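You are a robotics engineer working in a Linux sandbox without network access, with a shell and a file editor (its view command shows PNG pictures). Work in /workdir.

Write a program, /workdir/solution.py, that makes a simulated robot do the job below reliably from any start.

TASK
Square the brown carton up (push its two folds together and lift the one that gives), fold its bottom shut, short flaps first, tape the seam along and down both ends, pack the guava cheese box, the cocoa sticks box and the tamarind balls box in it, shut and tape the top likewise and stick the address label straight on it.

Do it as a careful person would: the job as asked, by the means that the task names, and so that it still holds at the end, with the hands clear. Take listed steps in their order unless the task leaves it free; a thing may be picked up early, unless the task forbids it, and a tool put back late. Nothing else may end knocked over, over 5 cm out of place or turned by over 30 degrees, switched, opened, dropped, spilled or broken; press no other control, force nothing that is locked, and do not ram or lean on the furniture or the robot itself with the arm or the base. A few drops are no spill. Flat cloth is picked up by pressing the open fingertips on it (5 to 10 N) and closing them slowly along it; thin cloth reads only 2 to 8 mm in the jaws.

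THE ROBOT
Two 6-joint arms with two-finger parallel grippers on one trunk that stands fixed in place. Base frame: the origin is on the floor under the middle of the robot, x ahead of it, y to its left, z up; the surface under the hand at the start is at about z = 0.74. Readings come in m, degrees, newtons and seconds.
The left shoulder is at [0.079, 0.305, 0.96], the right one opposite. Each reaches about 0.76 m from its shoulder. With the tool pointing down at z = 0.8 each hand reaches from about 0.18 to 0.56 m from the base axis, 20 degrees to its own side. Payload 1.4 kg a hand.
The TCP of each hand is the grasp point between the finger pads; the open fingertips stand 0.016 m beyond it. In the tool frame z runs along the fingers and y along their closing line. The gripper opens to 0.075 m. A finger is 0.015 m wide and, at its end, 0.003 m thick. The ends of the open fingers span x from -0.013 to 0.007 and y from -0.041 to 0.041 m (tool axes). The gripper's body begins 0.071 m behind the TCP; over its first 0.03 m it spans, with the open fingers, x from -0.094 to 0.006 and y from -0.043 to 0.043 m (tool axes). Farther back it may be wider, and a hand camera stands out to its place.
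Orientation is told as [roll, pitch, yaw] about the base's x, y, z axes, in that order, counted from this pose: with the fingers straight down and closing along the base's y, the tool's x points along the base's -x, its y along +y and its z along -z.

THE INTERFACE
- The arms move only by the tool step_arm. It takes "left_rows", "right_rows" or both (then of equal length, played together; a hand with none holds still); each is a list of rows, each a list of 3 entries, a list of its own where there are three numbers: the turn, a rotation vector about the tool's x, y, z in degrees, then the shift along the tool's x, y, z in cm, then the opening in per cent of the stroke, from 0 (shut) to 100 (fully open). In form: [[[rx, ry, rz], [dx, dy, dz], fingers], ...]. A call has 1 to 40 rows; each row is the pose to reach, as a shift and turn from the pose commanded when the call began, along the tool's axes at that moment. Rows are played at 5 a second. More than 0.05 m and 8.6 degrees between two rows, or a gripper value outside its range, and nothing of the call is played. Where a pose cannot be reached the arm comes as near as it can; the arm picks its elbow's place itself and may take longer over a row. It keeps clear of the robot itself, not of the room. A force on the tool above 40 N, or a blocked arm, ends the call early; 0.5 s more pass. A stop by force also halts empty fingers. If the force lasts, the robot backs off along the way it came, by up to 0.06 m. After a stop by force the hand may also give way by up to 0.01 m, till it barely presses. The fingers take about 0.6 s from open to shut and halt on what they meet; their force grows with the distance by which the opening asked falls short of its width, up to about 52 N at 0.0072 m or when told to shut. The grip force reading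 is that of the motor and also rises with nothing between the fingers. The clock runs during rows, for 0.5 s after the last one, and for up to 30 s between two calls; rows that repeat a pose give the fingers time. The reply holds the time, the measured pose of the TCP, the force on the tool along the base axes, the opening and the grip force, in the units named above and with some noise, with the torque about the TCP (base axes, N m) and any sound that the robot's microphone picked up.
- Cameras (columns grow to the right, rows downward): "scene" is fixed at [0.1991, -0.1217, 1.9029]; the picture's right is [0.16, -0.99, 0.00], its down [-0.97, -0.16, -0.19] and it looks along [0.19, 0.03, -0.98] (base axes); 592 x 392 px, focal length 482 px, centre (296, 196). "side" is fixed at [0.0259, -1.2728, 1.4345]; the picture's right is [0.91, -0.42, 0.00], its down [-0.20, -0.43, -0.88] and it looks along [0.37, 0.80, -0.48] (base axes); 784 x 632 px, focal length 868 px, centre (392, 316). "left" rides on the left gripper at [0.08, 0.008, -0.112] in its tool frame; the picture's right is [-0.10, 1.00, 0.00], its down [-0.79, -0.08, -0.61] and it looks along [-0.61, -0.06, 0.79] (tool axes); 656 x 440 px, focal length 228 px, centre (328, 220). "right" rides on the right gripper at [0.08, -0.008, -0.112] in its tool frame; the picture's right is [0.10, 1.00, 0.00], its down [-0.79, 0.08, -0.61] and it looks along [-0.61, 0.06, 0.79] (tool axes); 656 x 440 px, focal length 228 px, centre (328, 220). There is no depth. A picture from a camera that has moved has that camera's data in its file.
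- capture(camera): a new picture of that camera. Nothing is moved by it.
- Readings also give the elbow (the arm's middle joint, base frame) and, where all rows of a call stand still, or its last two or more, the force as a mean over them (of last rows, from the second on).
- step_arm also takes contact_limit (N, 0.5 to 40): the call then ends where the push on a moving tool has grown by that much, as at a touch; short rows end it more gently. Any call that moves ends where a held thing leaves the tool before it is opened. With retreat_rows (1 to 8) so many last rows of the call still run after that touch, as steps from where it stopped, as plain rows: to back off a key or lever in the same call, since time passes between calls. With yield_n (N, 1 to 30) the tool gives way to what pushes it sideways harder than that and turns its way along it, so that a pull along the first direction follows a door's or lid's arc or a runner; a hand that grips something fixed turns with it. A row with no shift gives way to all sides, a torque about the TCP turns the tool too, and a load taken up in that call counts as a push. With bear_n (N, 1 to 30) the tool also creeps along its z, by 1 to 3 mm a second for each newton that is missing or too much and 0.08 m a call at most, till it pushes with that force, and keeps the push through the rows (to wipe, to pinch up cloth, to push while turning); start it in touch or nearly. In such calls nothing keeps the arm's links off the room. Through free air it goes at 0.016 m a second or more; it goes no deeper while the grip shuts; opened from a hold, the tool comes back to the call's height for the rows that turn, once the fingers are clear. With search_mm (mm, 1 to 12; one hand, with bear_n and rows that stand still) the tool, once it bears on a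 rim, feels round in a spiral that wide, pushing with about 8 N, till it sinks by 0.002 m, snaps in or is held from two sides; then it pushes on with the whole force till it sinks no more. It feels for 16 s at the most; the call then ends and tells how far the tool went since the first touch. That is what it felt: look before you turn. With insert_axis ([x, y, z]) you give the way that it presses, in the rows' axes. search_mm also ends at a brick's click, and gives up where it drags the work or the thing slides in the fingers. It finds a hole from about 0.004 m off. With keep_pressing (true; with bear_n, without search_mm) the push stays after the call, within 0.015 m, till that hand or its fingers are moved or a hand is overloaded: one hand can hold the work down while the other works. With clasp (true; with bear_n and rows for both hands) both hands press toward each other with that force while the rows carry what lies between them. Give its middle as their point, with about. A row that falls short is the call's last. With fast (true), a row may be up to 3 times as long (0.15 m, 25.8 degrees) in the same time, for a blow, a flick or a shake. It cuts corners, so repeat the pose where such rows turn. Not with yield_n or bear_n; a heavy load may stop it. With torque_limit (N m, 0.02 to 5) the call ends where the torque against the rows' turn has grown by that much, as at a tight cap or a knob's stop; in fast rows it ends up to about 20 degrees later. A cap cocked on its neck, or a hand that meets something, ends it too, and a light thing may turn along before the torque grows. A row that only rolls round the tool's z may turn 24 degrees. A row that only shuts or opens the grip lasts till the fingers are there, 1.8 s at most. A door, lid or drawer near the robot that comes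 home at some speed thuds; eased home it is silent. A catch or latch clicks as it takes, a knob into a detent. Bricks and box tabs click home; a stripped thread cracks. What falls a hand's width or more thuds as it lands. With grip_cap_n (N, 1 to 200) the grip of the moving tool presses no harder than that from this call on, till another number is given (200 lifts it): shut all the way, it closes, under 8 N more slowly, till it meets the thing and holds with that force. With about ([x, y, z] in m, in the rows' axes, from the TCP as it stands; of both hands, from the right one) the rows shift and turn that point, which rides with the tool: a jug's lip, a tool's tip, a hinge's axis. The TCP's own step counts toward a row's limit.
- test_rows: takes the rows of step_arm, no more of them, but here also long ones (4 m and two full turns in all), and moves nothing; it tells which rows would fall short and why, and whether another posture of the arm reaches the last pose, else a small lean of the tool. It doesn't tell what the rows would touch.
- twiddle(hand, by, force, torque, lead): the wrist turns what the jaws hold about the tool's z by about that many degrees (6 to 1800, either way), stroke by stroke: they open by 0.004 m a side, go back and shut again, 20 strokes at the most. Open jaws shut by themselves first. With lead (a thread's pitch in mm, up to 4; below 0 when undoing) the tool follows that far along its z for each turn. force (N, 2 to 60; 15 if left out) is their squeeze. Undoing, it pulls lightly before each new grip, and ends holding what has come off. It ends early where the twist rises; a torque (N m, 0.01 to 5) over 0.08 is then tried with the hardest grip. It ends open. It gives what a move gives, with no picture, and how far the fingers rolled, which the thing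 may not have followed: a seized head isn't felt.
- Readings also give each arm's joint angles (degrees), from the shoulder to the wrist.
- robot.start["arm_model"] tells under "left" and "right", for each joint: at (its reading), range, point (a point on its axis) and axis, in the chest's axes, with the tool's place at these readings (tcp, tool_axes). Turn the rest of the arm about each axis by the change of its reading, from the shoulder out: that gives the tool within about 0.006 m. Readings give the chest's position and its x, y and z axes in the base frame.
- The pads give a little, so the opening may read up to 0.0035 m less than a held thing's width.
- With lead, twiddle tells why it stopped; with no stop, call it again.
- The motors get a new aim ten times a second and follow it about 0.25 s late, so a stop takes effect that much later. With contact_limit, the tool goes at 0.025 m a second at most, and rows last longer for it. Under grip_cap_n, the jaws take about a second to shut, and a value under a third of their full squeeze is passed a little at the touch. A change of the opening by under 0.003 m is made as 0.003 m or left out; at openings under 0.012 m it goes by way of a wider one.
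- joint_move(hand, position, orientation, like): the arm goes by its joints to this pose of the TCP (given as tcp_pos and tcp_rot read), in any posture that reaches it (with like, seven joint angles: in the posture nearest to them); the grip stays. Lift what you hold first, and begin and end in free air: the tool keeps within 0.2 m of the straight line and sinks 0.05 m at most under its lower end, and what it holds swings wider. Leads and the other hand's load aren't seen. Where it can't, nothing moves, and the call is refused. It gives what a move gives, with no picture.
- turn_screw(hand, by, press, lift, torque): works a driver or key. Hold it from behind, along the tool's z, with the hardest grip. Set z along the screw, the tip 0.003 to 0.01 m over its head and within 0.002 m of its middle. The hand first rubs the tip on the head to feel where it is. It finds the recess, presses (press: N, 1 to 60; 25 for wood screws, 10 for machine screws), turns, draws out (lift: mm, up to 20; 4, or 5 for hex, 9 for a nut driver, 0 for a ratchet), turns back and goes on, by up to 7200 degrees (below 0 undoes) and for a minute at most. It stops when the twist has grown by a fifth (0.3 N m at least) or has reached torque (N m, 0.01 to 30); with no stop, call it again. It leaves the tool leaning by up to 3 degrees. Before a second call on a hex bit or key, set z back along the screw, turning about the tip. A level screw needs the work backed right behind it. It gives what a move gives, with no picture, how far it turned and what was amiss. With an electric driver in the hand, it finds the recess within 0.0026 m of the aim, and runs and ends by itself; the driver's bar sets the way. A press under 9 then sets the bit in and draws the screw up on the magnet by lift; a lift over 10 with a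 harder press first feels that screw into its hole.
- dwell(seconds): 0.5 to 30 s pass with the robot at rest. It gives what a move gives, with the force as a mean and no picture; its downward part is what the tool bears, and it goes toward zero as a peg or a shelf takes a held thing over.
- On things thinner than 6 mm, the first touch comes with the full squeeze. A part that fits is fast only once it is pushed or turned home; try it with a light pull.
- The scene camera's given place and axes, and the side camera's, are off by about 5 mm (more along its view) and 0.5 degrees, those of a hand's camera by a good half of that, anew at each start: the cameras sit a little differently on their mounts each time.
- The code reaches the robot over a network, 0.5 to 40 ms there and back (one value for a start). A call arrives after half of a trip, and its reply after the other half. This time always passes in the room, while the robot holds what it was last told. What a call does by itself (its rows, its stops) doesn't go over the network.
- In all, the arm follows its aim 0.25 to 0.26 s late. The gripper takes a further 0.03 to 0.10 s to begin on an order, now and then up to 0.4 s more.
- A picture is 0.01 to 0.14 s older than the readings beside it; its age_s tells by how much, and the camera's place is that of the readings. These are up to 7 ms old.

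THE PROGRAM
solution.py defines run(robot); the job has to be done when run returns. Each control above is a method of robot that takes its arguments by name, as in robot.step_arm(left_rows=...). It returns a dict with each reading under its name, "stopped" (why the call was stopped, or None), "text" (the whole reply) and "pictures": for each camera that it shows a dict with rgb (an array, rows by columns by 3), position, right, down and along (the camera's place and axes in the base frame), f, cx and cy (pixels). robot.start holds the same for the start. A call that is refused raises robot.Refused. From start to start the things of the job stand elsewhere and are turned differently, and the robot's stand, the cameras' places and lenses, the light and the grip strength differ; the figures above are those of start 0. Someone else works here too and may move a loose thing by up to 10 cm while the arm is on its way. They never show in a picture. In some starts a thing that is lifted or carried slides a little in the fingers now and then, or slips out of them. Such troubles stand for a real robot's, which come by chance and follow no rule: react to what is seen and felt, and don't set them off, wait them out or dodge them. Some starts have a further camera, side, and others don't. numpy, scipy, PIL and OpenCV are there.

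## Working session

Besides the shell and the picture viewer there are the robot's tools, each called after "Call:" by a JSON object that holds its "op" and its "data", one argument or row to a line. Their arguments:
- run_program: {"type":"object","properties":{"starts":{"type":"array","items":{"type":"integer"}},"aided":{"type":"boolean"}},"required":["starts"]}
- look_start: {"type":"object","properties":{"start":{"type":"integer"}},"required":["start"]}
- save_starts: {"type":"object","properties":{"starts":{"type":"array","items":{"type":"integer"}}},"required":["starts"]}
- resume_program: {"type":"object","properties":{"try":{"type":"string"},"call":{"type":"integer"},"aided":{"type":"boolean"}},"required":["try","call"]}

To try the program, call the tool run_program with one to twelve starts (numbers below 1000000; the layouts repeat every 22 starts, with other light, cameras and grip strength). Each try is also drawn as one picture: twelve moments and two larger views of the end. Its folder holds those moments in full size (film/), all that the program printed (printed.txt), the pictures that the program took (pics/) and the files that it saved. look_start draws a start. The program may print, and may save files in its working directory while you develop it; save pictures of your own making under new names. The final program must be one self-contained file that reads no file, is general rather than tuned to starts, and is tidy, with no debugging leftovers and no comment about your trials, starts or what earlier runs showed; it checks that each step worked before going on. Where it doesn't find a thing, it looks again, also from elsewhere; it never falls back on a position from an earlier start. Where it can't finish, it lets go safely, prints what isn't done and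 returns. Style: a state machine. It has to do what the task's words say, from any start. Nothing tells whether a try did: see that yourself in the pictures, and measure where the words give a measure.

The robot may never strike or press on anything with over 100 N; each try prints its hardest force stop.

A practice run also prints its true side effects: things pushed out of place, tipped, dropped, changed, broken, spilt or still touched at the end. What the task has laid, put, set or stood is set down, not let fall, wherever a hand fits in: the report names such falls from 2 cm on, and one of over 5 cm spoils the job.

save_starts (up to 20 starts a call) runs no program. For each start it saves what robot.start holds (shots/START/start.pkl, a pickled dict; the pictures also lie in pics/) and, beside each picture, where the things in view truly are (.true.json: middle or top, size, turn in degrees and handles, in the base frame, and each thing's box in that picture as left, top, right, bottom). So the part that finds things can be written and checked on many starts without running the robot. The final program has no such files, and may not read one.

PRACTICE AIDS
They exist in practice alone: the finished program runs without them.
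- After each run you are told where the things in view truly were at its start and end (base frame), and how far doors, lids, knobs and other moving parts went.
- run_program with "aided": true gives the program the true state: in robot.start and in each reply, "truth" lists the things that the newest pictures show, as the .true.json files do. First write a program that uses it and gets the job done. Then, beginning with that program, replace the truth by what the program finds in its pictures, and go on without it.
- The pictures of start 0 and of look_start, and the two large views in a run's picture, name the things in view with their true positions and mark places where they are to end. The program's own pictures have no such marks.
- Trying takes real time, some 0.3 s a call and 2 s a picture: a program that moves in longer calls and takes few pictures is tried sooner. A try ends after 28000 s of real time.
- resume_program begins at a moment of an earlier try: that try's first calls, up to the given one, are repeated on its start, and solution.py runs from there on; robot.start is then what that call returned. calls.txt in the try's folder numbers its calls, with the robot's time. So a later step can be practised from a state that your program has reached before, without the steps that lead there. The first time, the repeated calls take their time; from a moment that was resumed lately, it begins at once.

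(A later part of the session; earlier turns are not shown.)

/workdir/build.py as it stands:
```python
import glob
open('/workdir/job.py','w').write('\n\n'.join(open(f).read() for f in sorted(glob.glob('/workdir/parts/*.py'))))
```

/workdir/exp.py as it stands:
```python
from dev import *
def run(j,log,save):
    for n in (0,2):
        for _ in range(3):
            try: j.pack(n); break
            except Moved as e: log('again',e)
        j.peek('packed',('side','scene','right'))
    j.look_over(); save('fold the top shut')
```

```bash
cd /workdir && cat parts/d_vision.py parts/e_world.py
```

```text
# ------------------------------------------------------------------------------ vision

# Tints as log(red / green) and log(blue / green), counted from the table's own.
TINTS = {'table': [(0, 0), (-0.02, -0.1)],
         'card': [(0.36, -0.12), (0.31, -0.04), (0.42, -0.28)],
         'orange': [(0.55, -0.55), (0.62, -1.0), (0.7, -1.6)],
         'pink': [(0.45, 0.25), (0.68, 0.29), (0.95, 0.36)],
         'red': [(0.95, 0.12), (1.4, 0.05)],
         'green': [(-0.17, -0.06), (-0.3, -0.22), (-0.55, -0.4)],
         'grey': [(0.12, 0.24), (0.19, 0.17)],
         'blue': [(-0.15, 0.5)]}
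COLOURS = list(TINTS) + ['white']
FINGERTIPS = np.array([(0.005, -0.0394, 0.016), (0.005, 0.0394, 0.016)])


class Mount:
    """The calibration of a fixed camera: its shift and its turn."""

    def __init__(self):
        self.x = np.zeros(6)
        self.sigma = np.array([0.005, 0.005, 0.01, 0.5, 0.5, 0.5])


class View:
    """One picture, sorted into colours, with the camera's pose and the arms' bulk at that time."""

    def __init__(self, picture, owner, arms, table_tints):
        self.rgb, self.owner = np.asarray(picture['rgb']), owner
        self.size = self.rgb.shape[:2]
        self.focal, self.centre = picture['f'], np.array([picture['cx'], picture['cy']]) - 0.5
        axes = np.column_stack([picture['right'], picture['down'], picture['along']])
        self.told = Pose(picture['position'], Rotation.from_matrix(axes).as_matrix())
        self.postures = {arm: (arm.joints(arm.footing.inverse() @ arm.pose) - arm.x[:6], arm.opening)
                         for arm in arms}
        if owner in arms:
            self.told = owner.reading.inverse() @ self.told
        self.colour = self.sort_colours(table_tints.setdefault(owner, []))
        self.robot = None
        self.mask_robot()

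    @property
    def mount(self):
        return self.told @ Pose(self.owner.x[-6:-3], rotation(self.owner.x[-3:]))

    @property
    def pose(self):
        if self.owner not in self.postures:
            return self.mount
        arm = self.owner
        return arm.footing @ arm.tool(self.postures[arm][0] + arm.x[:6]) @ self.mount

    def project(self, points, pose=None):
        """The pixels of points, and their depths."""
        local = (pose or self.pose).inverse() @ points
        depth = local[..., 2]
        return self.centre + self.focal * local[..., :2] / np.maximum(depth, 0.01)[..., None], depth

    def on_table(self, pixels):
        """Where the rays of pixels meet the table's plane."""
        pose = self.pose
        rays = np.c_[(pixels - self.centre) / self.focal, np.ones(len(pixels))] @ pose.R.T
        return pose.p + rays * (TABLE - pose.p[2]) / np.minimum(rays[:, 2:], -1e-3)

    def sort_colours(self, known_tints):
        logs = np.log(cv2.GaussianBlur(self.rgb.astype(np.float32), (0, 0), 0.7) + 4)
        tint = logs[..., [0, 2, 1]] - logs[..., 1:2] * (1, 1, 0)
        rows, columns = np.mgrid[:self.size[0]:4, :self.size[1]:4].reshape(2, -1)
        sample, spots = tint[rows, columns], self.on_table(np.c_[columns, rows])
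        green = ((np.abs(spots[:, :2] - (0.45, -0.2)) < (0.14, 0.45)).all(1)
                 & (sample[:, 0] < 0.01) & (sample[:, :2].sum(1) < -0.18))
        if green.sum() > 150:
            known_tints.append(np.median(sample[green], 0))
        if not known_tints:
            return np.full(self.size, COLOURS.index('blue'))
        tint -= np.median(known_tints, 0)
        kinds = [(k, shade) for k, shades in enumerate(TINTS.values()) for shade in shades]
        distances = [(tint[..., 0] - u) ** 2 + 0.6 * (tint[..., 1] - v) ** 2 for _, (u, v) in kinds]
        colour = np.array([k for k, _ in kinds])[np.argmin(distances, 0)]
        colour[(colour == COLOURS.index('grey')) & (tint[..., 2] > 0.05)] = COLOURS.index('white')
        colour[(colour == COLOURS.index('table')) & (tint[..., 2] < -1.15)] = COLOURS.index('grey')
        return colour.astype(np.uint8)

    def shows(self, colour):
        return (self.colour == COLOURS.index(colour)).astype(np.uint8)

    def mask_robot(self):
        self.robot = np.zeros(self.size, np.uint8)
        for arm, (q, opening) in self.postures.items():
            balls = arm.balls(q + arm.x[:6], opening)
            for pixel, depth, radius in zip(*self.project(balls[:, :3]), balls[:, 3]):
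                if depth > radius + 0.03:
                    slant = math.hypot(self.focal, norm(pixel - self.centre))
                    cv2.circle(self.robot, pixel.round().astype(int).tolist(),
                               int(slant * (radius + 0.004) / depth) + 2, 1, -1)

    def draw(self, blocks):
        """The blocks' silhouette, and the edges of their outlines as pairs of corner numbers."""
        mask, edges = np.zeros(self.size, np.uint8), []
        for k, (pixels, depths) in enumerate(zip(*self.project(blocks))):
            if depths.min() > 0.02:
                hull = cv2.convexHull(pixels.astype(np.float32), returnPoints=False).ravel()
                cv2.fillConvexPoly(mask, (pixels[hull] * 16).round().astype(np.int32), 1, shift=4)
                edges += zip(8 * k + hull, 8 * k + np.roll(hull, -1))
        return mask, np.array(edges, int).reshape(-1, 2)

    def evidence(self, thing, others):
        """Per pixel: 1 in the thing's colours, -1 in others, 0 where something may hide it."""
        weights = np.array([thing.colours.get(name, -1) for name in COLOURS], np.float32)
        hidden = self.robot.copy()
        for other in others:
            hidden |= cv2.dilate(self.draw(other.bulk())[0], np.ones((3, 3)))
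        return weights[self.colour] * (1 - hidden)

    def outline(self, thing):
        """Pixels round a thing's silhouette, as a function that follows the thing, and their normals."""
        mask, edges = self.draw(thing.blocks())
        corners = self.project(thing.blocks().reshape(-1, 3))[0]
        counts = np.minimum(norm(corners[edges[:, 1]] - corners[edges[:, 0]]) / 3, 25).astype(int)
        first, last = np.repeat(edges, counts, 0).T
        share = np.concatenate([[]] + [(np.arange(n) + 0.5) / n for n in counts])[:, None]
        outward = unit(corners[last] - corners[first])[:, ::-1] * (1, -1)

        def samples():
            points = thing.blocks().reshape(-1, 3)
            return self.project(points[first] * (1 - share) + points[last] * share)[0]

        outer = look_up(mask, samples() + 2 * outward) == 0
        return lambda: samples()[outer], outward[outer]

    def outline_term(self, thing, evidence, reach):
        """Match the thing's outline to colour steps within reach; gives the misfit's function."""
        samples, outward = self.outline(thing)
        pixels = samples()
        steps = np.arange(-reach - 3, reach + 3) + 0.5
        profile = look_up(evidence, pixels[:, None] + steps[:, None] * outward[:, None])
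        windows = np.lib.stride_tricks.sliding_window_view(profile, 6, axis=1)
        contrast = windows @ np.repeat([1 / 6, -1 / 6], 3)
        offsets = np.arange(-reach, reach + 1)
        best = (contrast - 0.15 * np.abs(offsets) / reach).argmax(1)
        each = np.arange(len(best))
        found = pixels + outward * (offsets[best] + windows[each, best].sum(1) / 2)[:, None]
        good = contrast[each, best] > 0.65
        if good.sum() < 4:
            return None
        return lambda: ((samples() - found) * outward).sum(1)[good]


def look_up(image, pixels):
    """Interpolate an image at a row or at rows of pixels; 0 outside of it."""
    if not pixels.size:
        return np.zeros(pixels.shape[:-1])
    rows = pixels.astype(np.float32).reshape(-1, *pixels.shape[-2:])
    return cv2.remap(image, rows, None, cv2.INTER_LINEAR).reshape(pixels.shape[:-1])


def improve(priors, terms, tolerance):
    """One robust Gauss-Newton step on the x of all that priors names.

    Each term is a function that gives misfits in pixels, with what it depends on.
    """
    slots = [(item, k) for item in priors for k in np.flatnonzero(item.sigma)]
    normal = np.eye(len(slots))
    slope = np.array([(item.x[k] - priors[item][k]) / item.sigma[k] for item, k in slots])
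    for function, depends in terms:
        misfit = function()
        jacobian = np.zeros((len(misfit), len(slots)))
        for column, (item, k) in enumerate(slots):
            if item in depends:
                item.x[k] += 1e-3 * item.sigma[k]
                jacobian[:, column] = (function() - misfit) / 1e-3
                item.x[k] -= 1e-3 * item.sigma[k]
        weighted = jacobian.T / (tolerance + misfit ** 2 / tolerance) ** 2
        normal += weighted @ jacobian
        slope += weighted @ misfit
    for (item, k), step in zip(slots, np.linalg.solve(normal, slope)):
        item.x[k] -= step * item.sigma[k]


def fit(priors, evidence, reaches, extra_terms=()):
    """Fit outlines from coarse to fine; evidence holds an image for each (thing, view)."""
    for reach in reaches:
        terms = [(view.outline_term(thing, image, reach), (thing, view.owner))
                 for (thing, view), image in evidence.items()]
        improve(priors, [term for term in terms if term[0]] + list(extra_terms), reach / 2.5)


def inner_points(thing, count=90):
    """Points spread through the thing, in its own frame."""
    random, parts = np.random.default_rng(0), thing.shape()
    edges = parts[:, [4, 2, 1]] - parts[:, :1]
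    volumes = norm(edges).prod(1)
    chosen = random.choice(len(parts), count, p=volumes / volumes.sum())
    return parts[chosen, 0] + np.einsum('ni,nij->nj', random.random((count, 3)), edges[chosen])


def agreement(evidence, points):
    """How well each point of some rows of points lies in the thing's colours, from -1 to 1."""
    total, seen = 0, 0
    for (_, view), image in evidence.items():
        pixels, depths = view.project(points)
        values = look_up(image, pixels) * (depths > 0.03)
        total, seen = total + values, seen + np.abs(values)
    return total / np.maximum(seen, 1)


def outline_match(evidence, slack=3):
    """The share of the outline in view that has the thing's colours inside and others outside."""
    matches, seen = 0, 10
    for (thing, view), image in evidence.items():
        samples, outward = view.outline(thing)
        inside, outside = (look_up(image, samples() + step * outward) for step in (-slack, slack))
        matches += ((inside > 0.4) & (outside < -0.4)).sum()
        seen += (np.abs(inside * outside) > 0.16).sum()
    return matches / seen


def is_there(thing, evidence):
    """Whether the pictures speak for the thing's place, and little against it."""
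    votes = agreement(evidence, thing.pose @ inner_points(thing)[None])
    return (votes > 0.2).mean() > max(0.25, 3 * (votes < -0.2).mean())


def search(thing, evidence, spots, yaws):
    """Put the thing at the spot and the yaw that agree best with the pictures."""
    points = inner_points(thing)
    scores = np.array([agreement(evidence, spots[:, None] + points @ rz(yaw).T).mean(1) for yaw in yaws])
    k, spot = np.unravel_index(scores.argmax(), scores.shape)
    thing.put(Pose(spots[spot], rz(yaws[k])))


def grid(centre, half_x, half_y, step):
    """Spots on the table round a centre."""
    x, y = np.mgrid[-half_x:half_x + 1e-6:step, -half_y:half_y + 1e-6:step].reshape(2, -1)
    return np.c_[x + centre[0], y + centre[1], np.full(len(x), TABLE)]


def fingertip_term(views):
    """Ties a hand's camera to the open fingers, whose tips stand still in all of its pictures."""
    view = views[0]
    shade = np.median([other.rgb[..., 1] for other in views], 0).astype(np.float32)
    patch = np.dstack(np.meshgrid(np.arange(-20, 20, 0.25), np.arange(-16, 32, 0.25)))
    tips = []
    for expected in view.project(FINGERTIPS, view.told)[0]:
        values = look_up(shade, expected + patch)
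        dark, light = np.percentile(values, 4), np.median(values[:80])
        if dark > 0.75 * light:
            raise Trouble(f'the {view.owner.name} camera does not show the fingers')
        finger = (expected + patch)[largest_patch(values < (dark + light) / 2)]
        top = finger[:, 1].min()
        tips.append((finger[finger[:, 1] < top + 2, 0].mean(), top))
    return lambda: np.tile((view.project(FINGERTIPS, view.mount)[0] - tips).ravel(), 10), (view.owner,)
# ------------------------------------------------------------------------------ the world

class World:
    """What is known of the table and of the things on it."""

    def __init__(self):
        self.carton, self.gun, self.label = Carton(), Gun(), Label()
        self.feeder = Box('label feeder', {'grey': 1, 'white': 0.8, 'blue': 0.8}, (0.108, 0.116, 0.073))
        self.boxes = [Box('guava cheese box', {'pink': 1, 'red': 0.8, 'white': 0}, (0.095, 0.048, 0.032), 1.7),
                      Box('cocoa sticks box', {'orange': 1, 'card': 0.5, 'white': 0}, (0.11, 0.044, 0.036), 1.2),
                      Box('tamarind balls box', {'green': 1, 'white': 0}, (0.075, 0.05, 0.038), 0.9)]
        self.things = [self.carton, self.gun, self.feeder, *self.boxes]
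        self.top = None
        self.leaflet = block((0.58, -0.7, TABLE), (0.9, 0.1, TABLE + 0.3))

    def obstacles(self, but=(), floor=TABLE, also=()):
        """The table, the robot's own stand, the leaflet and the things, with some that are thought of."""
        fixtures = [block((0.1, -1, 0.5), (1.3, 0.6, floor)), block((-0.2, -0.42, 0.84), (0.15, 0.42, 0.89)),
                    self.leaflet]
        things = [thing for thing in self.things + [self.label] if thing.on_table and thing not in but]
        return Solids(np.concatenate([fixtures] + [thing.bulk() for thing in (*things, *also)]))

    def depth_on_top(self, points):
        """How far points lie inside the table top's edges."""
        return (self.top.half[0] - np.abs(points @ self.top.axes[0].T - self.top.origin[0]))[..., :2].min(-1)

    def find_table(self, views):
        """Find the table's top, and the leaflet that leans back from its foot on it."""
        spots = grid((0.55, -0.2), 0.5, 0.75, 0.005).reshape(201, -1, 3)
        def seen(colour):
            return np.array([look_up(view.shows(colour) * (1 - view.robot), view.project(spots)[0])
                             * (norm(spots - view.pose.p) < 2.2 * (view.pose.p[2] - TABLE))
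                             for view in views])
        green = seen('table').any(0)
        (x, y), size, yaw = cv2.minAreaRect(spots[largest_patch(green)][:, :2].astype(np.float32))
        half = np.r_[size, 0.01] / 2
        self.top = Solids([Pose((x, y, TABLE), rz(yaw)) @ block(-half, half)])
        sheet = spots[largest_patch(seen('white').any(0) & ~green & (self.depth_on_top(spots) > 0))]
        yaw = max(range(-40, 41), key=lambda a: ((sheet - sheet.mean(0)) @ rz(a))[:, 0].min())
        local = sheet @ rz(yaw)
        foot = local[local[:, 0] < local[:, 0].min() + 0.03]
        self.leaflet = (Pose(rz(yaw) @ (foot[:, 0].min(), 0, TABLE), rz(yaw) @ ry(15))
                        @ block((0, foot[:, 1].min() - 0.01, 0), (0.15, foot[:, 1].max() + 0.01, 0.31)))

    def evidence(self, thing, views):
        beneath = self.feeder if thing is self.label else None
        others = [other for other in self.things if other.on_table and other not in (thing, beneath)]
        return {(thing, view): view.evidence(thing, others) for view in views}

    def locate(self, thing, views):
        """Fit a thing to the pictures: at its last place, near it, or else anywhere on the table."""
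        evidence, before = self.evidence(thing, views), thing.x.copy()
        spots = grid((0.48, -0.2), 0.32, 0.6, 0.01)
        spots = spots[self.depth_on_top(spots) > 0.02]
        spots = spots[Solids([self.leaflet]).gaps(np.c_[spots + 0.02 * UP, 0 * spots[:, 0]]) > 0.01]
        searches = [(grid(before, 0, 0, 1), before[2:3]),
                    (grid(before, 0.04, 0.04, 0.005), before[2] + np.arange(-16, 17, 4)),
                    (spots, np.arange(0, thing.period, 7.5))]
        best, to_beat = before, 0.4
        for spots, yaws in searches if thing.on_table else searches[2:]:
            if to_beat < 0.85:
                search(thing, evidence, spots, yaws)
                fit({thing: thing.x.copy()}, evidence, (12, 8, 6, 4, 3, 3, 2, 2))
                if is_there(thing, evidence) and outline_match(evidence) >= to_beat:
                    best, to_beat = thing.x.copy(), outline_match(evidence) + 0.08
        thing.x = best
        thing.x[2] = nearest(best[2], before[2], thing.period)
        thing.on_table |= best is not before
        return best is not before

    def fit_shape(self, views):
        """Fit the angles of the carton's walls and flaps, too; this takes views from several sides."""
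        carton = self.carton
        carton.sigma[3:] = 3
        fit({carton: carton.x.copy()}, self.evidence(carton, views), (8, 6, 4, 3, 3, 2, 2))
        carton.sigma[3:] = 0

    def locate_label(self, views):
        """The label lies in the middle of the feeder's front edge; find which edge that is."""
        evidence = self.evidence(self.label, views)
        sides = [self.feeder.pose.turned(rz(90 * k)) @ Pose((-0.043, 0, 0)) for k in range(4)]
        points = inner_points(self.label)
        self.label.put(sides[agreement(evidence, np.array([side @ points for side in sides])).mean(1).argmax()])
        self.feeder.x[2] = self.label.x[2]
        fit({self.label: self.label.x.copy()}, evidence, (8, 6, 4, 3, 2, 2))
        self.label.on_table = agreement(evidence, self.label.pose @ points[None]).mean() > 0.3
        return self.label.on_table

    def orient_flat_carton(self, views):
        """Its outline is the same both ways round; the dark slits between the flaps are not."""
        def darkness(turn):
            line = np.array([(-0.035, y, 0.01) for y in (-0.11, -0.09, -0.07, 0.07, 0.09, 0.11)])
            across = line[:, None] + np.linspace(-0.012, 0.012, 17)[:, None] * (1, 0, 0)
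            total = 0
            for view in views:
                pixels = view.project(self.carton.pose.turned(rz(turn)) @ across)[0]
                shade = look_up(view.rgb[..., 0].astype(np.float32), pixels)
                shade = shade[look_up(view.shows('card'), pixels).mean(1) > 0.75]
                total += (1 - shade.min(1) / np.median(shade, 1)).sum()
            return total

        self.carton.x[2] = nearest(self.carton.x[2] + max((0, 180), key=darkness), -90, 360)

    def calibrate(self, views, things, reaches, extra_terms):
        """Fit the things, the arms and the cameras to the pictures, all at once."""
        priors = {view.owner: 0 * view.owner.x for view in views}
        priors.update({thing: thing.x.copy() for thing in things})
        evidence = {}
        for thing in things:
            evidence.update(self.evidence(thing, views))
        fit(priors, evidence, reaches, extra_terms)
        for view in views:
            view.mask_robot()


def largest_patch(mask):
    count, labels, stats, _ = cv2.connectedComponentsWithStats(
        cv2.morphologyEx(mask.astype(np.uint8), cv2.MORPH_OPEN, np.ones((2, 2))))
    if count < 2:
        raise Trouble('the table is not in view')
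    return labels == 1 + stats[1:, cv2.CC_STAT_AREA].argmax()
```

```bash
cd /workdir && cat parts/f_rig.py parts/c_things.py; cat harness.py dev.py
```

```text
# ------------------------------------------------------------------------------ motion

class Rig:
    """Moves the arms in true coordinates, finds ways round things and takes pictures."""

    def __init__(self, robot, world):
        self.robot, self.world = robot, world
        self.left, self.right = self.arms = Arm('left'), Arm('right')
        self.scene, self.table_tints = Mount(), {}
        self.heard = []
        for arm in self.arms:
            arm.read(robot.start)
            arm.goal = arm.sent = arm.reading

    def other(self, arm):
        return self.right if arm is self.left else self.left

    def call(self, tool, **arguments):
        try:
            reply = getattr(self.robot, tool)(**arguments)
        except self.robot.Refused as refusal:
            raise Trouble(f'{tool} was refused: {refusal}') from None
        for arm in self.arms:
            arm.read(reply)
        for line in reply['text'].splitlines():
            if line.startswith('heard:'):
                self.heard += line.replace(',', ' ').split()[1:]
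        return reply

    def look(self, owner):
        camera = 'scene' if owner is self.scene else owner.name
        picture = self.call('capture', camera=camera)['pictures'][camera]
        return View(picture, owner, self.arms, self.table_tints)

    def play(self, paths, **options):
        """Run paths of one true pose and one opening a row; a stop on the way is trouble."""
        for start in range(0, len(next(iter(paths.values()))), 40):
            rows, last = {}, {}
            for arm, path in paths.items():
                poses, openings = zip(*path[start:start + 40])
                orders = [arm.order(pose) for pose in poses]
                last[arm], arm.jaws = (poses[-1], orders[-1]), openings[-1]
                rows[f'{arm.name}_rows'] = [
                    [arm.sent.turn_to(order).tolist(), (100 * (arm.sent.inverse() @ order.p)).tolist(),
                     100 * float(jaws) / FULL_OPENING] for order, jaws in zip(orders, openings)]
            reply = self.call('step_arm', **rows, **options)
            stop = reply['stopped'] or ('out of reach' if 'out of reach' in reply['text'] else None)
            for arm in paths:
                arm.goal, arm.sent = (arm.pose, arm.reading) if stop else last[arm]
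                arm.in_step &= not stop
            if stop:
                raise Trouble(f'a move was stopped: {stop}')

    def move_together(self, ways, speed=0.1, jaws=None, **options):
        """Move along straight lines through poses, as many for each arm; the jaws may change on the way."""
        ways = {arm: [arm.goal] + list(way) for arm, way in ways.items()}
        rows = np.max([[max(5 * norm(b.p - a.p) / speed, norm(a.turn_to(b)) / 6.5, 1e-3)
                        + norm((b.wrench - a.wrench)[:3]) / 2 for a, b in zip(way, way[1:])]
                       for way in ways.values()], 0)
        clock = np.r_[0, np.cumsum(rows)]
        ticks = np.linspace(0, clock[-1], math.ceil(clock[-1]) + 1)
        places = np.interp(ticks, clock, np.arange(len(clock)))
        legs = np.minimum(places.astype(int), len(rows) - 1)
        self.play({arm: list(zip([way[k].toward(way[k + 1], place - k) for k, place in zip(legs, places)],
                                 np.linspace(arm.jaws, arm.jaws if jaws is None else jaws, len(ticks))))
                   for arm, way in ways.items()}, **options)

    def move(self, arm, *way, speed=0.1, **options):
        self.move_together({arm: way}, speed, **options)

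    def grip(self, arm, jaws, force=200):
        arm.jaws = jaws
        self.move(arm, arm.goal, grip_cap_n=force)

    def settle(self, *arms):
        """Take up what the soft joints fall short of their aim in free air."""
        for arm in arms:
            arm.trim = np.clip(arm.trim + arm.joints(arm.goal) - arm.joints(arm.pose), -2.5, 2.5)
        self.move_together({arm: [arm.goal] for arm in arms})

    def shove(self, arm, goal, load):
        """Slide what the fingertips bear on to a goal, pushing harder for as long as they fall short."""
        force = load * (0.4 * unit(goal.p - arm.goal.p) - UP)
        self.move(arm, arm.goal.pressing(force), goal.pressing(force), speed=0.06)
        for _ in range(3):
            short = (goal @ TIP - arm.pose @ TIP) * (1, 1, 0)
            if norm(short) > 0.005:
                force = force + np.clip(220 * short, -4, 4)
                self.move(arm, goal.pressing(force))

    def travel(self, arm, goal, jaws=None):
        """Go to a pose by any free way, and set the jaws on the way."""
        jaws = arm.jaws if jaws is None or arm.load else jaws
        if jaws == arm.jaws and np.allclose(arm.joints(goal), arm.joints(arm.goal), atol=0.01):
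            return
        way = [arm.tool(q) for q in self.route(arm, arm.joints(goal), jaws)]
        arm.trim = np.zeros(6)
        if jaws != arm.jaws and len(way) > 1:
            self.move(arm, *way[:len(way) // 2], speed=0.2)
            way = way[len(way) // 2:]
        arm.jaws = jaws
        self.move(arm, *way, speed=0.2)
        if not arm.in_step:
            self.get_in_step(arm)

    def get_in_step(self, arm):
        """Rows count from the last command, which a stop leaves unknown: give an absolute one."""
        order = arm.order(arm.goal)
        turn = Rotation.from_matrix(order.R @ TOOL_DOWN).as_euler('xyz', degrees=True)
        try:
            reply = self.call('joint_move', hand=arm.name, position=order.p.tolist(),
                              orientation=turn.tolist(), like=list(arm.angles))
        except Trouble:
            return
        arm.in_step = not reply['stopped']
        arm.sent = order if arm.in_step else arm.reading

    def room(self, arm, q, obstacles, jaws=None, tip_weight=1):
        """The arm's least distance from the obstacles and from itself."""
        balls = arm.balls(q, jaws)
        outriggers = balls[-len(STALK) - len(arm.cargo):][2:]
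        gaps = obstacles.gaps(balls[3:]) * np.where(balls[3:, 3] < 0.0075, tip_weight, 1)
        return min(gaps.min(), ball_gap(outriggers, balls[:13]) + 0.015)

    def ease(self, arm, poses, obstacles, jaws=None):
        """The least margin that the poses leave, in degrees of a joint or in millimetres."""
        margin = math.inf
        for pose in poses:
            margin = min(margin, arm.slack(pose) - 2)
            if margin > 0:
                margin = min(margin, 1000 * self.room(arm, arm.joints(pose), obstacles, jaws, 3))
            if margin <= 0:
                break
        return margin

    def route(self, arm, goal, jaws):
        """Joint angles in small steps to a goal, by the shortest way over a random roadmap."""
        start, other = arm.joints(arm.goal), self.other(arm)
        obstacles, beside = self.world.obstacles(), other.balls(other.joints(other.goal))
        levers = np.array([1, 1, 0.8, 0.5, 0.45, 0.35])

        def room(q, opening):
            return min(self.room(arm, q, obstacles, opening), ball_gap(arm.balls(q, opening), beside))

        ends = [(start, arm.jaws, room(start, arm.jaws)), (goal, jaws, room(goal, jaws))]

        def free(q):
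            distances = [norm((q - end) * levers) for end, _, _ in ends]
            wanted = min(gap - 0.002 + 0.001 * far for (_, _, gap), far in zip(ends, distances))
            return room(q, ends[np.argmin(distances)][1]) >= min(wanted, 0.025)

        def steps(a, b):
            return np.linspace(a, b, int(norm((b - a) * levers) / 1.5) + 2)[1:]

        def clear(a, b):
            return all(map(free, RANDOM.permutation(steps(a, b))))

        if clear(start, goal):
            return steps(start, goal)
        shares = np.clip(RANDOM.uniform(-0.5, 1.5, (600, 1)), 0, 1)
        spread = RANDOM.uniform(3, 28, (600, 1)) / np.sqrt(levers)
        samples = np.clip(start + shares * (goal - start) + RANDOM.normal(0, spread), arm.LOW + 7, arm.HIGH - 7)
        nodes = np.array([start, goal, *itertools.islice(filter(free, samples), 200)])
        lengths = norm((nodes[:, None] - nodes) * levers)
        reached, heap = set(), [(0, 0, [0])]
        while heap:
            _, length, path = heapq.heappop(heap)
            here = path[-1]
            if here in reached or (here and not clear(nodes[path[-2]], nodes[here])):
                continue
            if here == 1:
                return np.vstack([steps(nodes[a], nodes[b]) for a, b in zip(path, path[1:])])
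            reached.add(here)
            for k in set(range(len(nodes))) - reached:
                farther = length + lengths[here, k]
                heapq.heappush(heap, (farther + lengths[k, 1], farther, path + [k]))
        raise Trouble(f'the {arm.name} arm finds no free way')


def least(*margins):
    """The least of some margins, given as functions; none is worked out once one has failed."""
    smallest = math.inf
    for margin in margins:
        if smallest > 0:
            smallest = min(smallest, margin())
    return smallest


def best_of(options, ease, enough=8):
    """The first option with enough ease, or else the easiest that is possible at all; and its ease."""
    best, most = None, 0
    for option in options:
        margin = ease(option)
        if margin > most:
            best, most = option, margin
        if margin >= enough:
            break
    return best, most


def choose(options, ease, what, enough=8):
    best, margin = best_of(options, ease, enough)
    if not margin:
        raise Trouble(f'there is no way to {what}')
    return best
# ------------------------------------------------------------------------------ the things

class Thing:
    """A thing on the table, made of cuboids. x begins with its place and yaw."""

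    period, thinnest = 180, 0.01

    def __init__(self, name, colours, parts=None):
        self.name, self.colours, self.parts = name, colours, parts
        self.x = np.zeros(3)
        self.sigma = np.array([0.03, 0.03, 15.0])
        self.on_table = False
        self.home = None

    @property
    def pose(self):
        return Pose((self.x[0], self.x[1], TABLE), rz(self.x[2]))

    def put(self, pose):
        self.x[:3] = *pose.p[:2], pose.yaw

    def shape(self):
        return self.parts

    def blocks(self):
        return self.pose @ self.shape()

    def bulk(self):
        """The cuboids that the arms keep clear of."""
        return self.blocks()


class Box(Thing):
    HANG = 0.036

    def __init__(self, name, colours, size, weight=0.0):
        length, width, height = self.size = size
        self.weight, self.jaws = weight, width + 0.022
        self.balls = np.vstack([beads(((height - length) / 2, y, height / 2), ((length - height) / 2, y, height / 2),
                                      height / 2, 4) for y in ((height - width) / 2, (width - height) / 2)])
        corners = block((-length / 2, -width / 2, 0), (length / 2, width / 2, height))
        super().__init__(name, colours, corners[None])

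    def grip(self, turn, lean=0, cant=0, raised_for=0):
        """A tool pose across the box, leaning along it and canted to one side."""
        height = 0.021 + 0.0006 * max(abs(cant), abs(raised_for))
        return Pose(R=rz(turn)) @ Pose((0, 0, height), rx(cant) @ aim(0, 90 - lean))

    def end_grip(self, turn):
        """A tool pose at one end, such that the other end hangs down when the tool is upright."""
        reach, height = self.size[0] - 0.02, self.size[2] - 0.014
        lean = math.degrees((self.HANG - height) / reach)
        return Pose(R=rz(turn)) @ tip_at((self.size[0] / 2 - reach, 0, height), aim(0, 90 - lean))


class Gun(Thing):
    """The tape gun on its side: the handle toward -x, the roller toward +x."""

    period = 360
    MIDDLE = 0.029
    HUB = np.array([0.038, 0.0075, 0])
    ROLLER = np.array([0.1415, -0.0505, MIDDLE])
    RADIUS = 0.012
    GRIP = Pose((-0.04, -0.017, 0.024), aim(180, 90))
    SLIDING_GRIPS = [Pose((x, -0.017, 0.028), aim(0, dip)) for x, dip in ((-0.08, 90), (-0.07, 75), (-0.11, 90), (-0.1, 65))]
    weight, jaws = 3.5, 0.05
    BALLS = np.vstack([beads((-0.14, -0.017, MIDDLE), (-0.03, -0.017, MIDDLE), 0.019, 5),
                       beads((0.1, -0.03, MIDDLE), (0.135, -0.046, MIDDLE), 0.022, 2)])

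    def __init__(self):
        handle = block((-0.153, -0.027, 0.013), (-0.02, -0.008, 0.045))
        slat = block((-0.054, -0.0107, 0.004), (0.054, 0.0107, 0.054))
        roll = [Pose(self.HUB, rz(22.5 * k)) @ slat for k in range(8)]
        self.balls = np.vstack([self.BALLS] + [(*(self.HUB + rz(60 * k) @ (0.03, 0, self.MIDDLE)), 0.025)
                                               for k in range(6)])
        super().__init__('tape gun', {'red': 1, 'orange': 1, 'pink': 0.8, 'card': 0.8},
                         np.array([handle] + roll))

    def bulk(self):
        head = block((0.08, -0.063, 0), (0.154, 0, 0.056))
        return self.pose @ np.array([head, self.parts[0], *self.parts[1::2]])


class Label(Thing):
    """The white part of the label. The end that stands out from the feeder lies toward -x."""

    SHEET = block((-0.045, -0.03, -0.0002), (0.033, 0.03, 0.0002))
    balls = lattice((-0.045, -0.03, -0.01), (0.045, 0.03, 0))
    weight, jaws, thinnest = 0, 0.03, 0.0002

    def __init__(self):
        super().__init__('address label', {'white': 1})
        self.sigma = np.array([0.003, 0.003, 1.0])
        self.stance = Pose(0.075 * UP)

    def shape(self):
        return self.stance @ self.SHEET[None]

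    @staticmethod
    def tipped(angle, x):
        """The sheet's frame with its free end raised by an angle, about a line across it."""
        return tip_at((x, 0, 0), ry(angle), (x, 0, 0))

    @staticmethod
    def grip(slant, roll):
        """A tool pose with the fingers flat on the free end."""
        return tip_at((-0.027 - abs(slant) * 1e-4, -slant * 2e-4, 0), aim(slant, 0, roll))


class Carton(Thing):
    """The carton, standing with its seam along x or lying on one of its walls, the bed.

    x holds the place and the yaw, the angle between the front and the left wall, and the angles
    by which the four upper and the four lower flaps are folded in. Of a lying carton, the upper
    flaps are those toward -y.
    """

    LENGTH, WIDTH, HEIGHT, FLAP, CARD = 0.21, 0.14, 0.101, 0.0713, 0.0036
    LEFT, FRONT, RIGHT, BACK = range(4)

    def __init__(self):
        super().__init__('brown carton', {'card': 1, 'orange': 0.8})
        self.x = np.r_[0, 0, 0, 2.0, np.zeros(8)]
        self.sigma = np.r_[self.sigma, np.zeros(9)]
        self.bed = self.FRONT

    @property
    def corner(self):
        return self.x[3]

    @property
    def upper(self):
        return self.x[4:8]

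    @property
    def lower(self):
        return self.x[8:]

    def stance(self):
        """The frame in the middle of the four walls, seen from the carton's place on the table."""
        if self.bed is not None:
            frame = self.wall(self.bed)[0]
            return Pose((0, 0, self.CARD / 2 - frame.p @ frame.R[:, 0]), rx(90) @ rz(90) @ frame.R.T)
        legs = self.FLAP * np.cos(np.radians(self.lower[1::2])).max()
        return Pose((0, 0, self.HEIGHT / 2 + max(legs, self.CARD)))

    @property
    def middle(self):
        return self.pose @ self.stance()

    @property
    def balls(self):
        return lattice(self.shape().min((0, 1)), self.shape().max((0, 1)), 0.04)

    @property
    def rim(self):
        return self.middle @ Pose(self.HEIGHT / 2 * UP)

    @property
    def roof(self):
        """The frame over the carton's place, as high as its walls reach."""
        return self.pose.raised(self.shape()[::3, :, 2].max())

    @property
    def base(self):
        """The middle of the wall that a lying carton rests on."""
        return self.pose @ Pose((-self.WIDTH / 2 * cos_sin(self.corner)[0], 0, 0))

    def shear(self, corner):
        """Note that the lying carton's walls have been swung to this angle."""
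        self.put(self.base @ Pose((self.WIDTH / 2 * cos_sin(corner)[0], 0, 0)))
        self.x[3] = corner

    @classmethod
    def made_up(cls, place, bed):
        """A squared carton that lies on a wall, or else stands open on its shut bottom."""
        carton = cls()
        carton.x[3], carton.lower[:], carton.bed = 90, 90 * (bed is None), bed
        return carton.at(place)

    def at(self, place):
        """The carton as it is, but on another place."""
        moved = copy.deepcopy(self)
        moved.put(place)
        return moved

    def tumbled(self, bed):
        """The carton stood up, or else laid on a wall with its lower flaps named the upper ones."""
        after = copy.deepcopy(self)
        after.bed = bed
        if self.bed is None and bed is not None:
            after.x[3:] = 180 - self.corner, *self.lower[[0, 3, 2, 1]], *self.upper[[0, 3, 2, 1]]
        return after

    def name_sides(self, yaw):
        """Name the walls of the standing carton so that its yaw comes nearest to this one."""
        if abs(nearest(self.x[2], yaw, 360) - yaw) > 90:
            self.x[4:] = *np.roll(self.upper, 2), *np.roll(self.lower, 2)
        self.x[2] = nearest(self.x[2], yaw)

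    def wall(self, k):
        """A wall's frame (x inward, z along the tube) in the middle's, and its half sizes."""
        c, s = cos_sin(self.corner)
        sign = 1 if k in (self.RIGHT, self.BACK) else -1
        if k % 2:
            frame = Pose(sign * self.WIDTH / 2 * np.array([c, s, 0]), rz(90 * k))
            halves = self.LENGTH / 2, self.HEIGHT / 2
        else:
            frame = Pose((sign * self.LENGTH / 2, 0, 0), rz(90 * k + self.corner - 90))
            halves = self.WIDTH / 2, self.HEIGHT / 2 - self.CARD
        return frame @ Pose((-self.CARD / 2, 0, 0)), *halves

    def flap(self, k, angle):
        """The frame of an upper flap at an angle: on its hinge, x inward, z toward its edge."""
        frame, _, height = self.wall(k)
        return self.middle @ frame @ Pose(height * UP, ry(angle))

    def shape(self):
        stance, half, parts = self.stance(), self.CARD / 2, []
        for k in range(4):
            frame, width, height = self.wall(k)
            frame = stance @ frame
            flap = block((-half, 0.002 - width, 0), (half, width - 0.002, self.FLAP))
            parts += [frame @ block((-half, -width - half, -height), (half, width + half, height)),
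                      frame @ Pose(height * UP, ry(self.upper[k])) @ flap,
                      frame @ Pose(-height * UP, ry(180 - self.lower[k])) @ flap]
        return np.array(parts)
"""Dev wrapper: runs job.STATES with logging, overlays, pickles and resume."""
import os,sys,glob,pickle,traceback,time,json
from dev import *
CFG=json.load(open('/workdir/cfg.json'))
def log(*a):
    with open('log.txt','a') as f: print(*a,file=f)
class Spy:
    def __init__(s,robot): s.r=robot; s.start=robot.start; s.Refused=robot.Refused; s.n=0; s.t=robot.start['time']; s.truth={}; s.fresh=set()
    def __getattr__(s,name):
        def f(**kw):
            try: r=getattr(s.r,name)(**kw)
            except s.Refused as e: log('   REFUSED',name,e); raise
            s.n+=1; s.t=r.get('time',s.t)
            if name!='capture': s.fresh=set()
            else:
                for t in r.get('truth') or []: k=t['name'].replace('brown carton ',''); s.truth[k]=t; s.fresh.add(k)
            h=[l for l in r['text'].splitlines() if l.startswith('heard')]
            if r.get('stopped') or h not in ([],['heard: rip']) or 'out of reach' in r['text']: log(f'   [{s.n}]',r.get('stopped') or '',*h,*[l[:200] for l in r['text'].splitlines() if 'out of reach' in l])
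            return r
        return f
def carton_truth(spy):
    t={k:v for k,v in spy.truth.items() if k in spy.fresh}; g=lambda n:t.get(n,{}).get('now',np.nan); c=t.get('brown carton',{})
    P=[(np.array(t[a]['pivot'])+t[b]['pivot'])/2 for a,b in(('front top flap','back bottom flap'),('back top flap','front bottom flap'),('left top flap','right bottom flap'),('right top flap','left bottom flap')) if a in t and b in t]
    f=lambda l:' '.join(f'{v:.0f}' for v in l)
    return f"mid {np.mean(P,0) if P else None} yaw {c.get('yaw')} wall {g('left wall'):.1f} botLFRB {f([g(x+' bottom flap') for x in('left','front','right','back')])} top {f([g(x+' top flap') for x in('left','front','right','back')])}"
def instrument(spy):
    os.makedirs('im',exist_ok=True); os.makedirs('st',exist_ok=True)
    locate=World.locate
    def loc(w,thing,views,*a,**k):
        before=thing.x.copy()
        if len(views)<=3 or thing is w.boxes[-1]: pickle.dump((w,thing,views,spy.truth),open(f'im/{spy.n:04d}.pkl','wb'))
        ok=locate(w,thing,views,*a,**k)
        if len(views)>3 and ok: return ok
        tr=''
        if thing is w.carton: tr=carton_truth(spy)
        elif thing in true_xy(spy.truth,w): tr=true_xy(spy.truth,w)[thing]
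        ag=outline_match(w.evidence(thing,views))
        if len(views)>1 or not ok: log(f'  [{spy.n}] {thing.name[:5]} {"" if ok else "LOST"} {ag:.2f}',thing.x[:2],f'{thing.x[2]:.1f}','|',tr)
        if 1<len(views)<=3: sheet([overlay(v,[thing],at=thing.blocks().mean((0,1)),half=0.22 if thing in(w.carton,w.gun) else 0.12,px=300) for v in views],f'im/{spy.n:04d}.png')
        return ok
    World.locate=loc; fs=World.fit_shape
    def fit_shape(w,views):
        r=fs(w,views); log(f'      shape {outline_match(w.evidence(w.carton,views)):.2f}',w.carton.x[:2],' '.join(f'{v:.0f}' for v in w.carton.x[2:])); return r
    World.fit_shape=fit_shape
    def peek(j,tag='',cams=('side','scene')):
        ims=[]
        for c in cams:
            if c in spy.start['pictures'] or c!='side' or getattr(j,'has_side',0):
                p=spy.capture(camera=c)['pictures'][c]; v=View(p,{'left':j.left,'right':j.right}.get(c) or Mount(),j.rig.arms,{})
                ims.append(overlay(v,[],at=j.carton.middle.p+(0,0,0.03),half=0.24,px=300))
        sheet(ims,f'im/{spy.n:04d}p.png')
        log(f'  [{spy.n}] peek {tag}',carton_truth(spy),*[f'{a.name[0]} err {((a.pose@TIP-a.goal@TIP)*1e3).round()} F {a.force.round()}' for a in j.rig.arms])
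    Job.peek=peek; job.log=log; rl=Strip.roll
    def roll(s,st,rips):
        try: rl(s,st,rips)
        finally: log(f'  [{spy.n}] roll',(s.offset*1e3).round(),s.rig.heard.count('rip'),'of',rips,f'open {s.arm.opening:.4f}')
    Strip.roll=roll
    mt=Rig.move_together
    def stepwise(rig,ways,*a,**k):
        t=next(t for t in traceback.extract_stack()[::-1] if t.filename.endswith(('job.py','exp.py')) and t.name!='move'); n=len(next(iter(ways.values())))
        every=CFG.get('step',{}).get(t.name)
        if not every: return mt(rig,ways,*a,**k)
        for i in range(0,n,every):
            mt(rig,{arm:w[i:i+every] for arm,w in ways.items()},*a,**k); spy.job.peek(f'{t.name}:{t.lineno}/{min(i+every,n)}',CFG.get('cams',['side']))
    Rig.move_together=stepwise
def run(robot):
    spy=Spy(robot); instrument(spy); k=0
    if robot.start['time']>0:
        j,k,spy.n,spy.truth=load(CFG['resume']); j.rig.robot=spy
        k=[n for n,*_ in job.STATES].index(CFG.get('state') or k)
    else: j=Job(spy); j.has_side='side' in robot.start['pictures']
    fails=0; rounds=0; spy.job=j
    def save(name):
        j.rig.robot=None; pickle.dump((j,name,spy.n,spy.truth),open(f'st/{spy.n}.pkl','wb')); j.rig.robot=spy
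    if CFG.get('exp'):
        import exp
        try: exp.run(j,log,save)
        except Exception: log(traceback.format_exc()[-600:])
        return save('survey the table')
    class Stop(Exception): pass
    def wrap(name,f):
        def step(j):
            nonlocal fails
            save(name)
            if name==CFG.get('stop'): raise Stop
            log(f'[{spy.n}] t={spy.t:.0f} {name}')
            try: f(j)
            except Moved as e: log('   again:',e); raise
            except Trouble as e:
                log('   TROUBLE:',e,[f'{t.name}:{t.lineno}' for t in traceback.extract_tb(e.__traceback__)[1:]]); fails+=1; j.peek('trouble',('side','scene','left','right'))
                if fails>CFG.get('fails',0): raise Stop
                raise
            if f is Job.survey: log('   ',errs(spy.truth,j.world))
        return name,step
    job.STATES[:]=[wrap(*s) for s in job.STATES]; job.print=log; t0=time.time()
    try: j.run(k)
    except Stop: pass
    except Exception: log(traceback.format_exc())
    log(f'[{spy.n}] t={spy.t:.0f} end, real {time.time()-t0:.0f} cpu {time.process_time():.0f}')
import sys,glob,pickle,os,time; sys.path.insert(0,'/workdir')
import job
from job import *
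from PIL import Image
np.set_printoptions(suppress=True,linewidth=220,precision=3)
def overlay(v,things,scale=1,at=None,half=0.2,px=360):
    im=v.rgb.copy(); off=np.zeros(2)
    if at is not None:
        c,d=v.project(np.array(at,float)); r=min(v.focal*half/max(d,0.05),300); scale=px/(2*r); off=c-r
        im=cv2.warpAffine(im,np.c_[np.eye(2)*scale,-off*scale],(px,px),flags=cv2.INTER_CUBIC)
    for t in things:
        B=t.blocks() if hasattr(t,'blocks') else t; m=np.zeros(im.shape[:2],np.uint8)
        for p,d in zip(*v.project(B)):
            if d.min()>0.02: cv2.fillConvexPoly(m,cv2.convexHull((((p-off)*scale)*16).astype(np.int32)),1,shift=4)
        cv2.drawContours(im,cv2.findContours(m,cv2.RETR_LIST,cv2.CHAIN_APPROX_NONE)[0],-1,(0,255,255),1)
    return im
def sheet(ims,fn='/workdir/tmp/a.png',n=4):
    ims=list(ims); n=min(n,len(ims)); ims+=[ims[0]*0]*(-len(ims)%n)
    Image.fromarray(np.vstack([np.hstack(ims[i:i+n]) for i in range(0,len(ims),n)])).save(fn)
def true_xy(T,w):
    out={}
    for th,k in[(w.gun,'red tape gun'),(w.label,'address label'),(w.carton,'brown carton')]+[(b,b.name) for b in w.boxes]:
        if k in T:
            t=T[k]; P=Pose(t['centre'],rz(t['yaw']))
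            if th is w.carton: P=P@Pose((0.07,0,0))
            if th is w.label: P=P.turned(rz(90))
            out[th]=np.r_[P.p[:2],P.yaw]
    return out
def errs(T,w):
    return ' '.join(f"{th.name[:4]}({(th.x[0]-x[0])*1e3:.0f},{(th.x[1]-x[1])*1e3:.0f},{nearest(th.x[2]-x[2],0,180 if th in w.boxes else 360):.1f})" for th,x in true_xy(T,w).items())
def compliance(a,P,at=TIP):
    return np.array([(a.order(P.pressing(f,at))@at-a.order(P.pressing(-f,at))@at)/2*1e3 for f in np.eye(3)]).T
def plan_map(j,S=420):
    w=j.world; im=np.full((int(S*0.85),int(S*1.3),3),255,np.uint8)
    uv=lambda p:np.c_[(0.5-p[:,1])*S,(0.85-p[:,0])*S].astype(np.int32)
    def d(B,c):
        for b in B: cv2.polylines(im,[cv2.convexHull(uv(np.asarray(b)))],True,c,1)
    t=w.top; d([(block(-t.half[0],t.half[0])+t.origin[0])@t.axes[0]],(0,160,0)); d([w.leaflet],(0,0,0)); d(j.zones or [],(200,200,255)); d([block((-0.2,-0.42,0.84),(0.15,0.42,0.89))],(120,120,120))
    for th,c in zip(w.things+[w.label],((150,90,30),(255,0,0),(60,60,60),(255,100,160),(255,140,0),(0,160,0),(0,0,255))):
        if th.on_table: d(th.bulk(),c)
    return im
def load(f):
    """A state pickle, with the attributes that were added since."""
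    j,*rest=pickle.load(open(f,'rb'))
    class R: start=pickle.load(open('/workdir/shots/0/start.pkl','rb'))
    n=Job(R)
    for a,b in zip(*[[k,k.rig,k.world,k.label,*k.rig.arms,*k.world.things] for k in(j,n)]):
        for key,v in vars(b).items(): vars(a).setdefault(key,v)
    j.gun.home=j.gun.home or j.gun.pose
    return j,*rest
def classes(v):
    v=copy.copy(v); v.rgb=(np.array([(120,170,110),(170,120,60),(255,140,0),(255,130,170),(220,0,0),(0,110,0),(90,90,90),(0,0,255),(255,255,255)])[v.colour]*(1-0.6*v.robot[...,None])).astype(np.uint8); return v
def show(items,half=0.12,px=250,n=6):
    """items: 'run_start:call'; pictures and colour classes with the thing as it is fitted now"""
    ims=[]
    for it in items:
        r,c=it.split(':'); w,t,views,T=pickle.load(open(f'/workdir/runs/{r.replace("_","_start")}/im/{int(c):04d}.pkl','rb')); ok=w.locate(t,views)
        print(it,t.name,ok,t.x[:3],[round(outline_match(w.evidence(t,[v])),2) for v in views])
        ims+=[overlay(u,[t],at=t.blocks().mean((0,1)),half=half,px=px) for v in views for u in(v,classes(v))]
    sheet(ims,n=n)
```

```bash
cd /workdir && cat G R M ed.py; S=1 N=30 ./G 095; S=5 N=30 ./G 095
```

```text
#!/bin/bash
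# logs of the last run(s); S = start, N lines, W width, X exclude, I include
r=$(ls runs | tail -1 | cut -d_ -f1); for d in runs/${1:-$r}_start${S:-*}; do echo "== $d"; sed -E "s/ +/ /g; s/\[ /[/g; s/ \]/]/g; s/([0-9])\.([] ])/\1\2/g; s/\b0\.([0-9])/.\1/g; s/nan/_/g; s/botLFRB/b/; s/(mid|yaw) //g; s/ wall / w/" $d/log.txt | cut -c1-${W:-200} | grep -vE "${X:-zzzz}" | grep -E "${I:-.}" | tail -${N:-60}; done
#!/bin/bash
# R try call [state] [stop] : set cfg for a resume
python3 -c "
import json,sys; a=sys.argv[1:]+['','']; json.dump({'resume':f'/workdir/runs/{a[0]}/st/{a[1]}.pkl','state':a[2],'stop':a[3],'exp':'$EXP','step':{k.split(':')[0]:int(k.split(':')[1]) for k in '$STEP'.split()},'cams':'${CAMS:-side}'.split()},open('/workdir/cfg.json','w'))" "$@"; ls /workdir/runs/$1/st/$2.pkl
#!/usr/bin/env python3
# M run:n,n,... [run:n,...]  -> packs the harness pictures into tmp/a.png
import sys,glob
from PIL import Image,ImageDraw
ims=[]
for a in sys.argv[1:]:
    r,ns=a.split(':')
    for n in ns.split(','):
        for f in sorted(glob.glob(f'/workdir/runs/{r.replace("_","_start")}/im/'+(f'{int(n):04d}*.png' if n.isdigit() else f'*{n}.png'))):
            im=Image.open(f); ImageDraw.Draw(im).text((3,3),r+':'+f.split('/')[-1][:-4],fill=(255,255,0)); ims.append(im)
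x=y=h=0; P=[]
for im in ims:
    if x+im.width>1800: x=0; y+=h; h=0
    P.append((im,x,y)); x+=im.width; h=max(h,im.height)
out=Image.new('RGB',(max(x+im.width for im,x,_ in P),y+h))
for im,x,y in P: out.paste(im,(x,y))
out.save('/workdir/tmp/a.png')
import glob,subprocess
def rep(part,*pairs):
    f=glob.glob(f'/workdir/parts/{part}_*.py')[0] if len(part)==1 else part; s=open(f).read()
    for a,b in zip(pairs[::2],pairs[1::2]):
        if '…' in a:
            x,y=a.split('…'); assert s.count(x)==1,(s.count(x),x); i=s.index(x); j=s.index(y,i+len(x))+len(y); s=s[:i]+b+s[j:]
        else: assert s.count(a)==1,(s.count(a),a); s=s.replace(a,b)
    open(f,'w').write(s); subprocess.run(['python3','/workdir/build.py'])
== runs/095_start1
[0] t=0 survey the table
 [47] label LOST .27 [.469 .17] -3.8 | 
 [47] guava LOST .11 [.285 .184] -81.9 | [.278 .185 98]
 TROUBLE: the label feeder is not to be seen ['survey:1554']
 [51] peek trouble None None w_ b _ _ _ _ top _ _ _ _ l err [-11 -5 13] F [0 1 -0] r err [-12 -1 -14] F [-1 0 -0]
[51] t=90 end, real 217 cpu 80
== runs/095_start5
[0] t=0 survey the table
 [47] tamar LOST .32 [.387 .039] -44.6 | [.393 .037 136]
 TROUBLE: the tamarind balls box is not to be seen ['survey:1554']
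 [51] peek trouble None None w_ b _ _ _ _ top _ _ _ _ l err [0 -3 15] F [-1 -1 -0] r err [-1 -6 -5] F [3 -2 3]
[51] t=83 end, real 201 cpu 73
```

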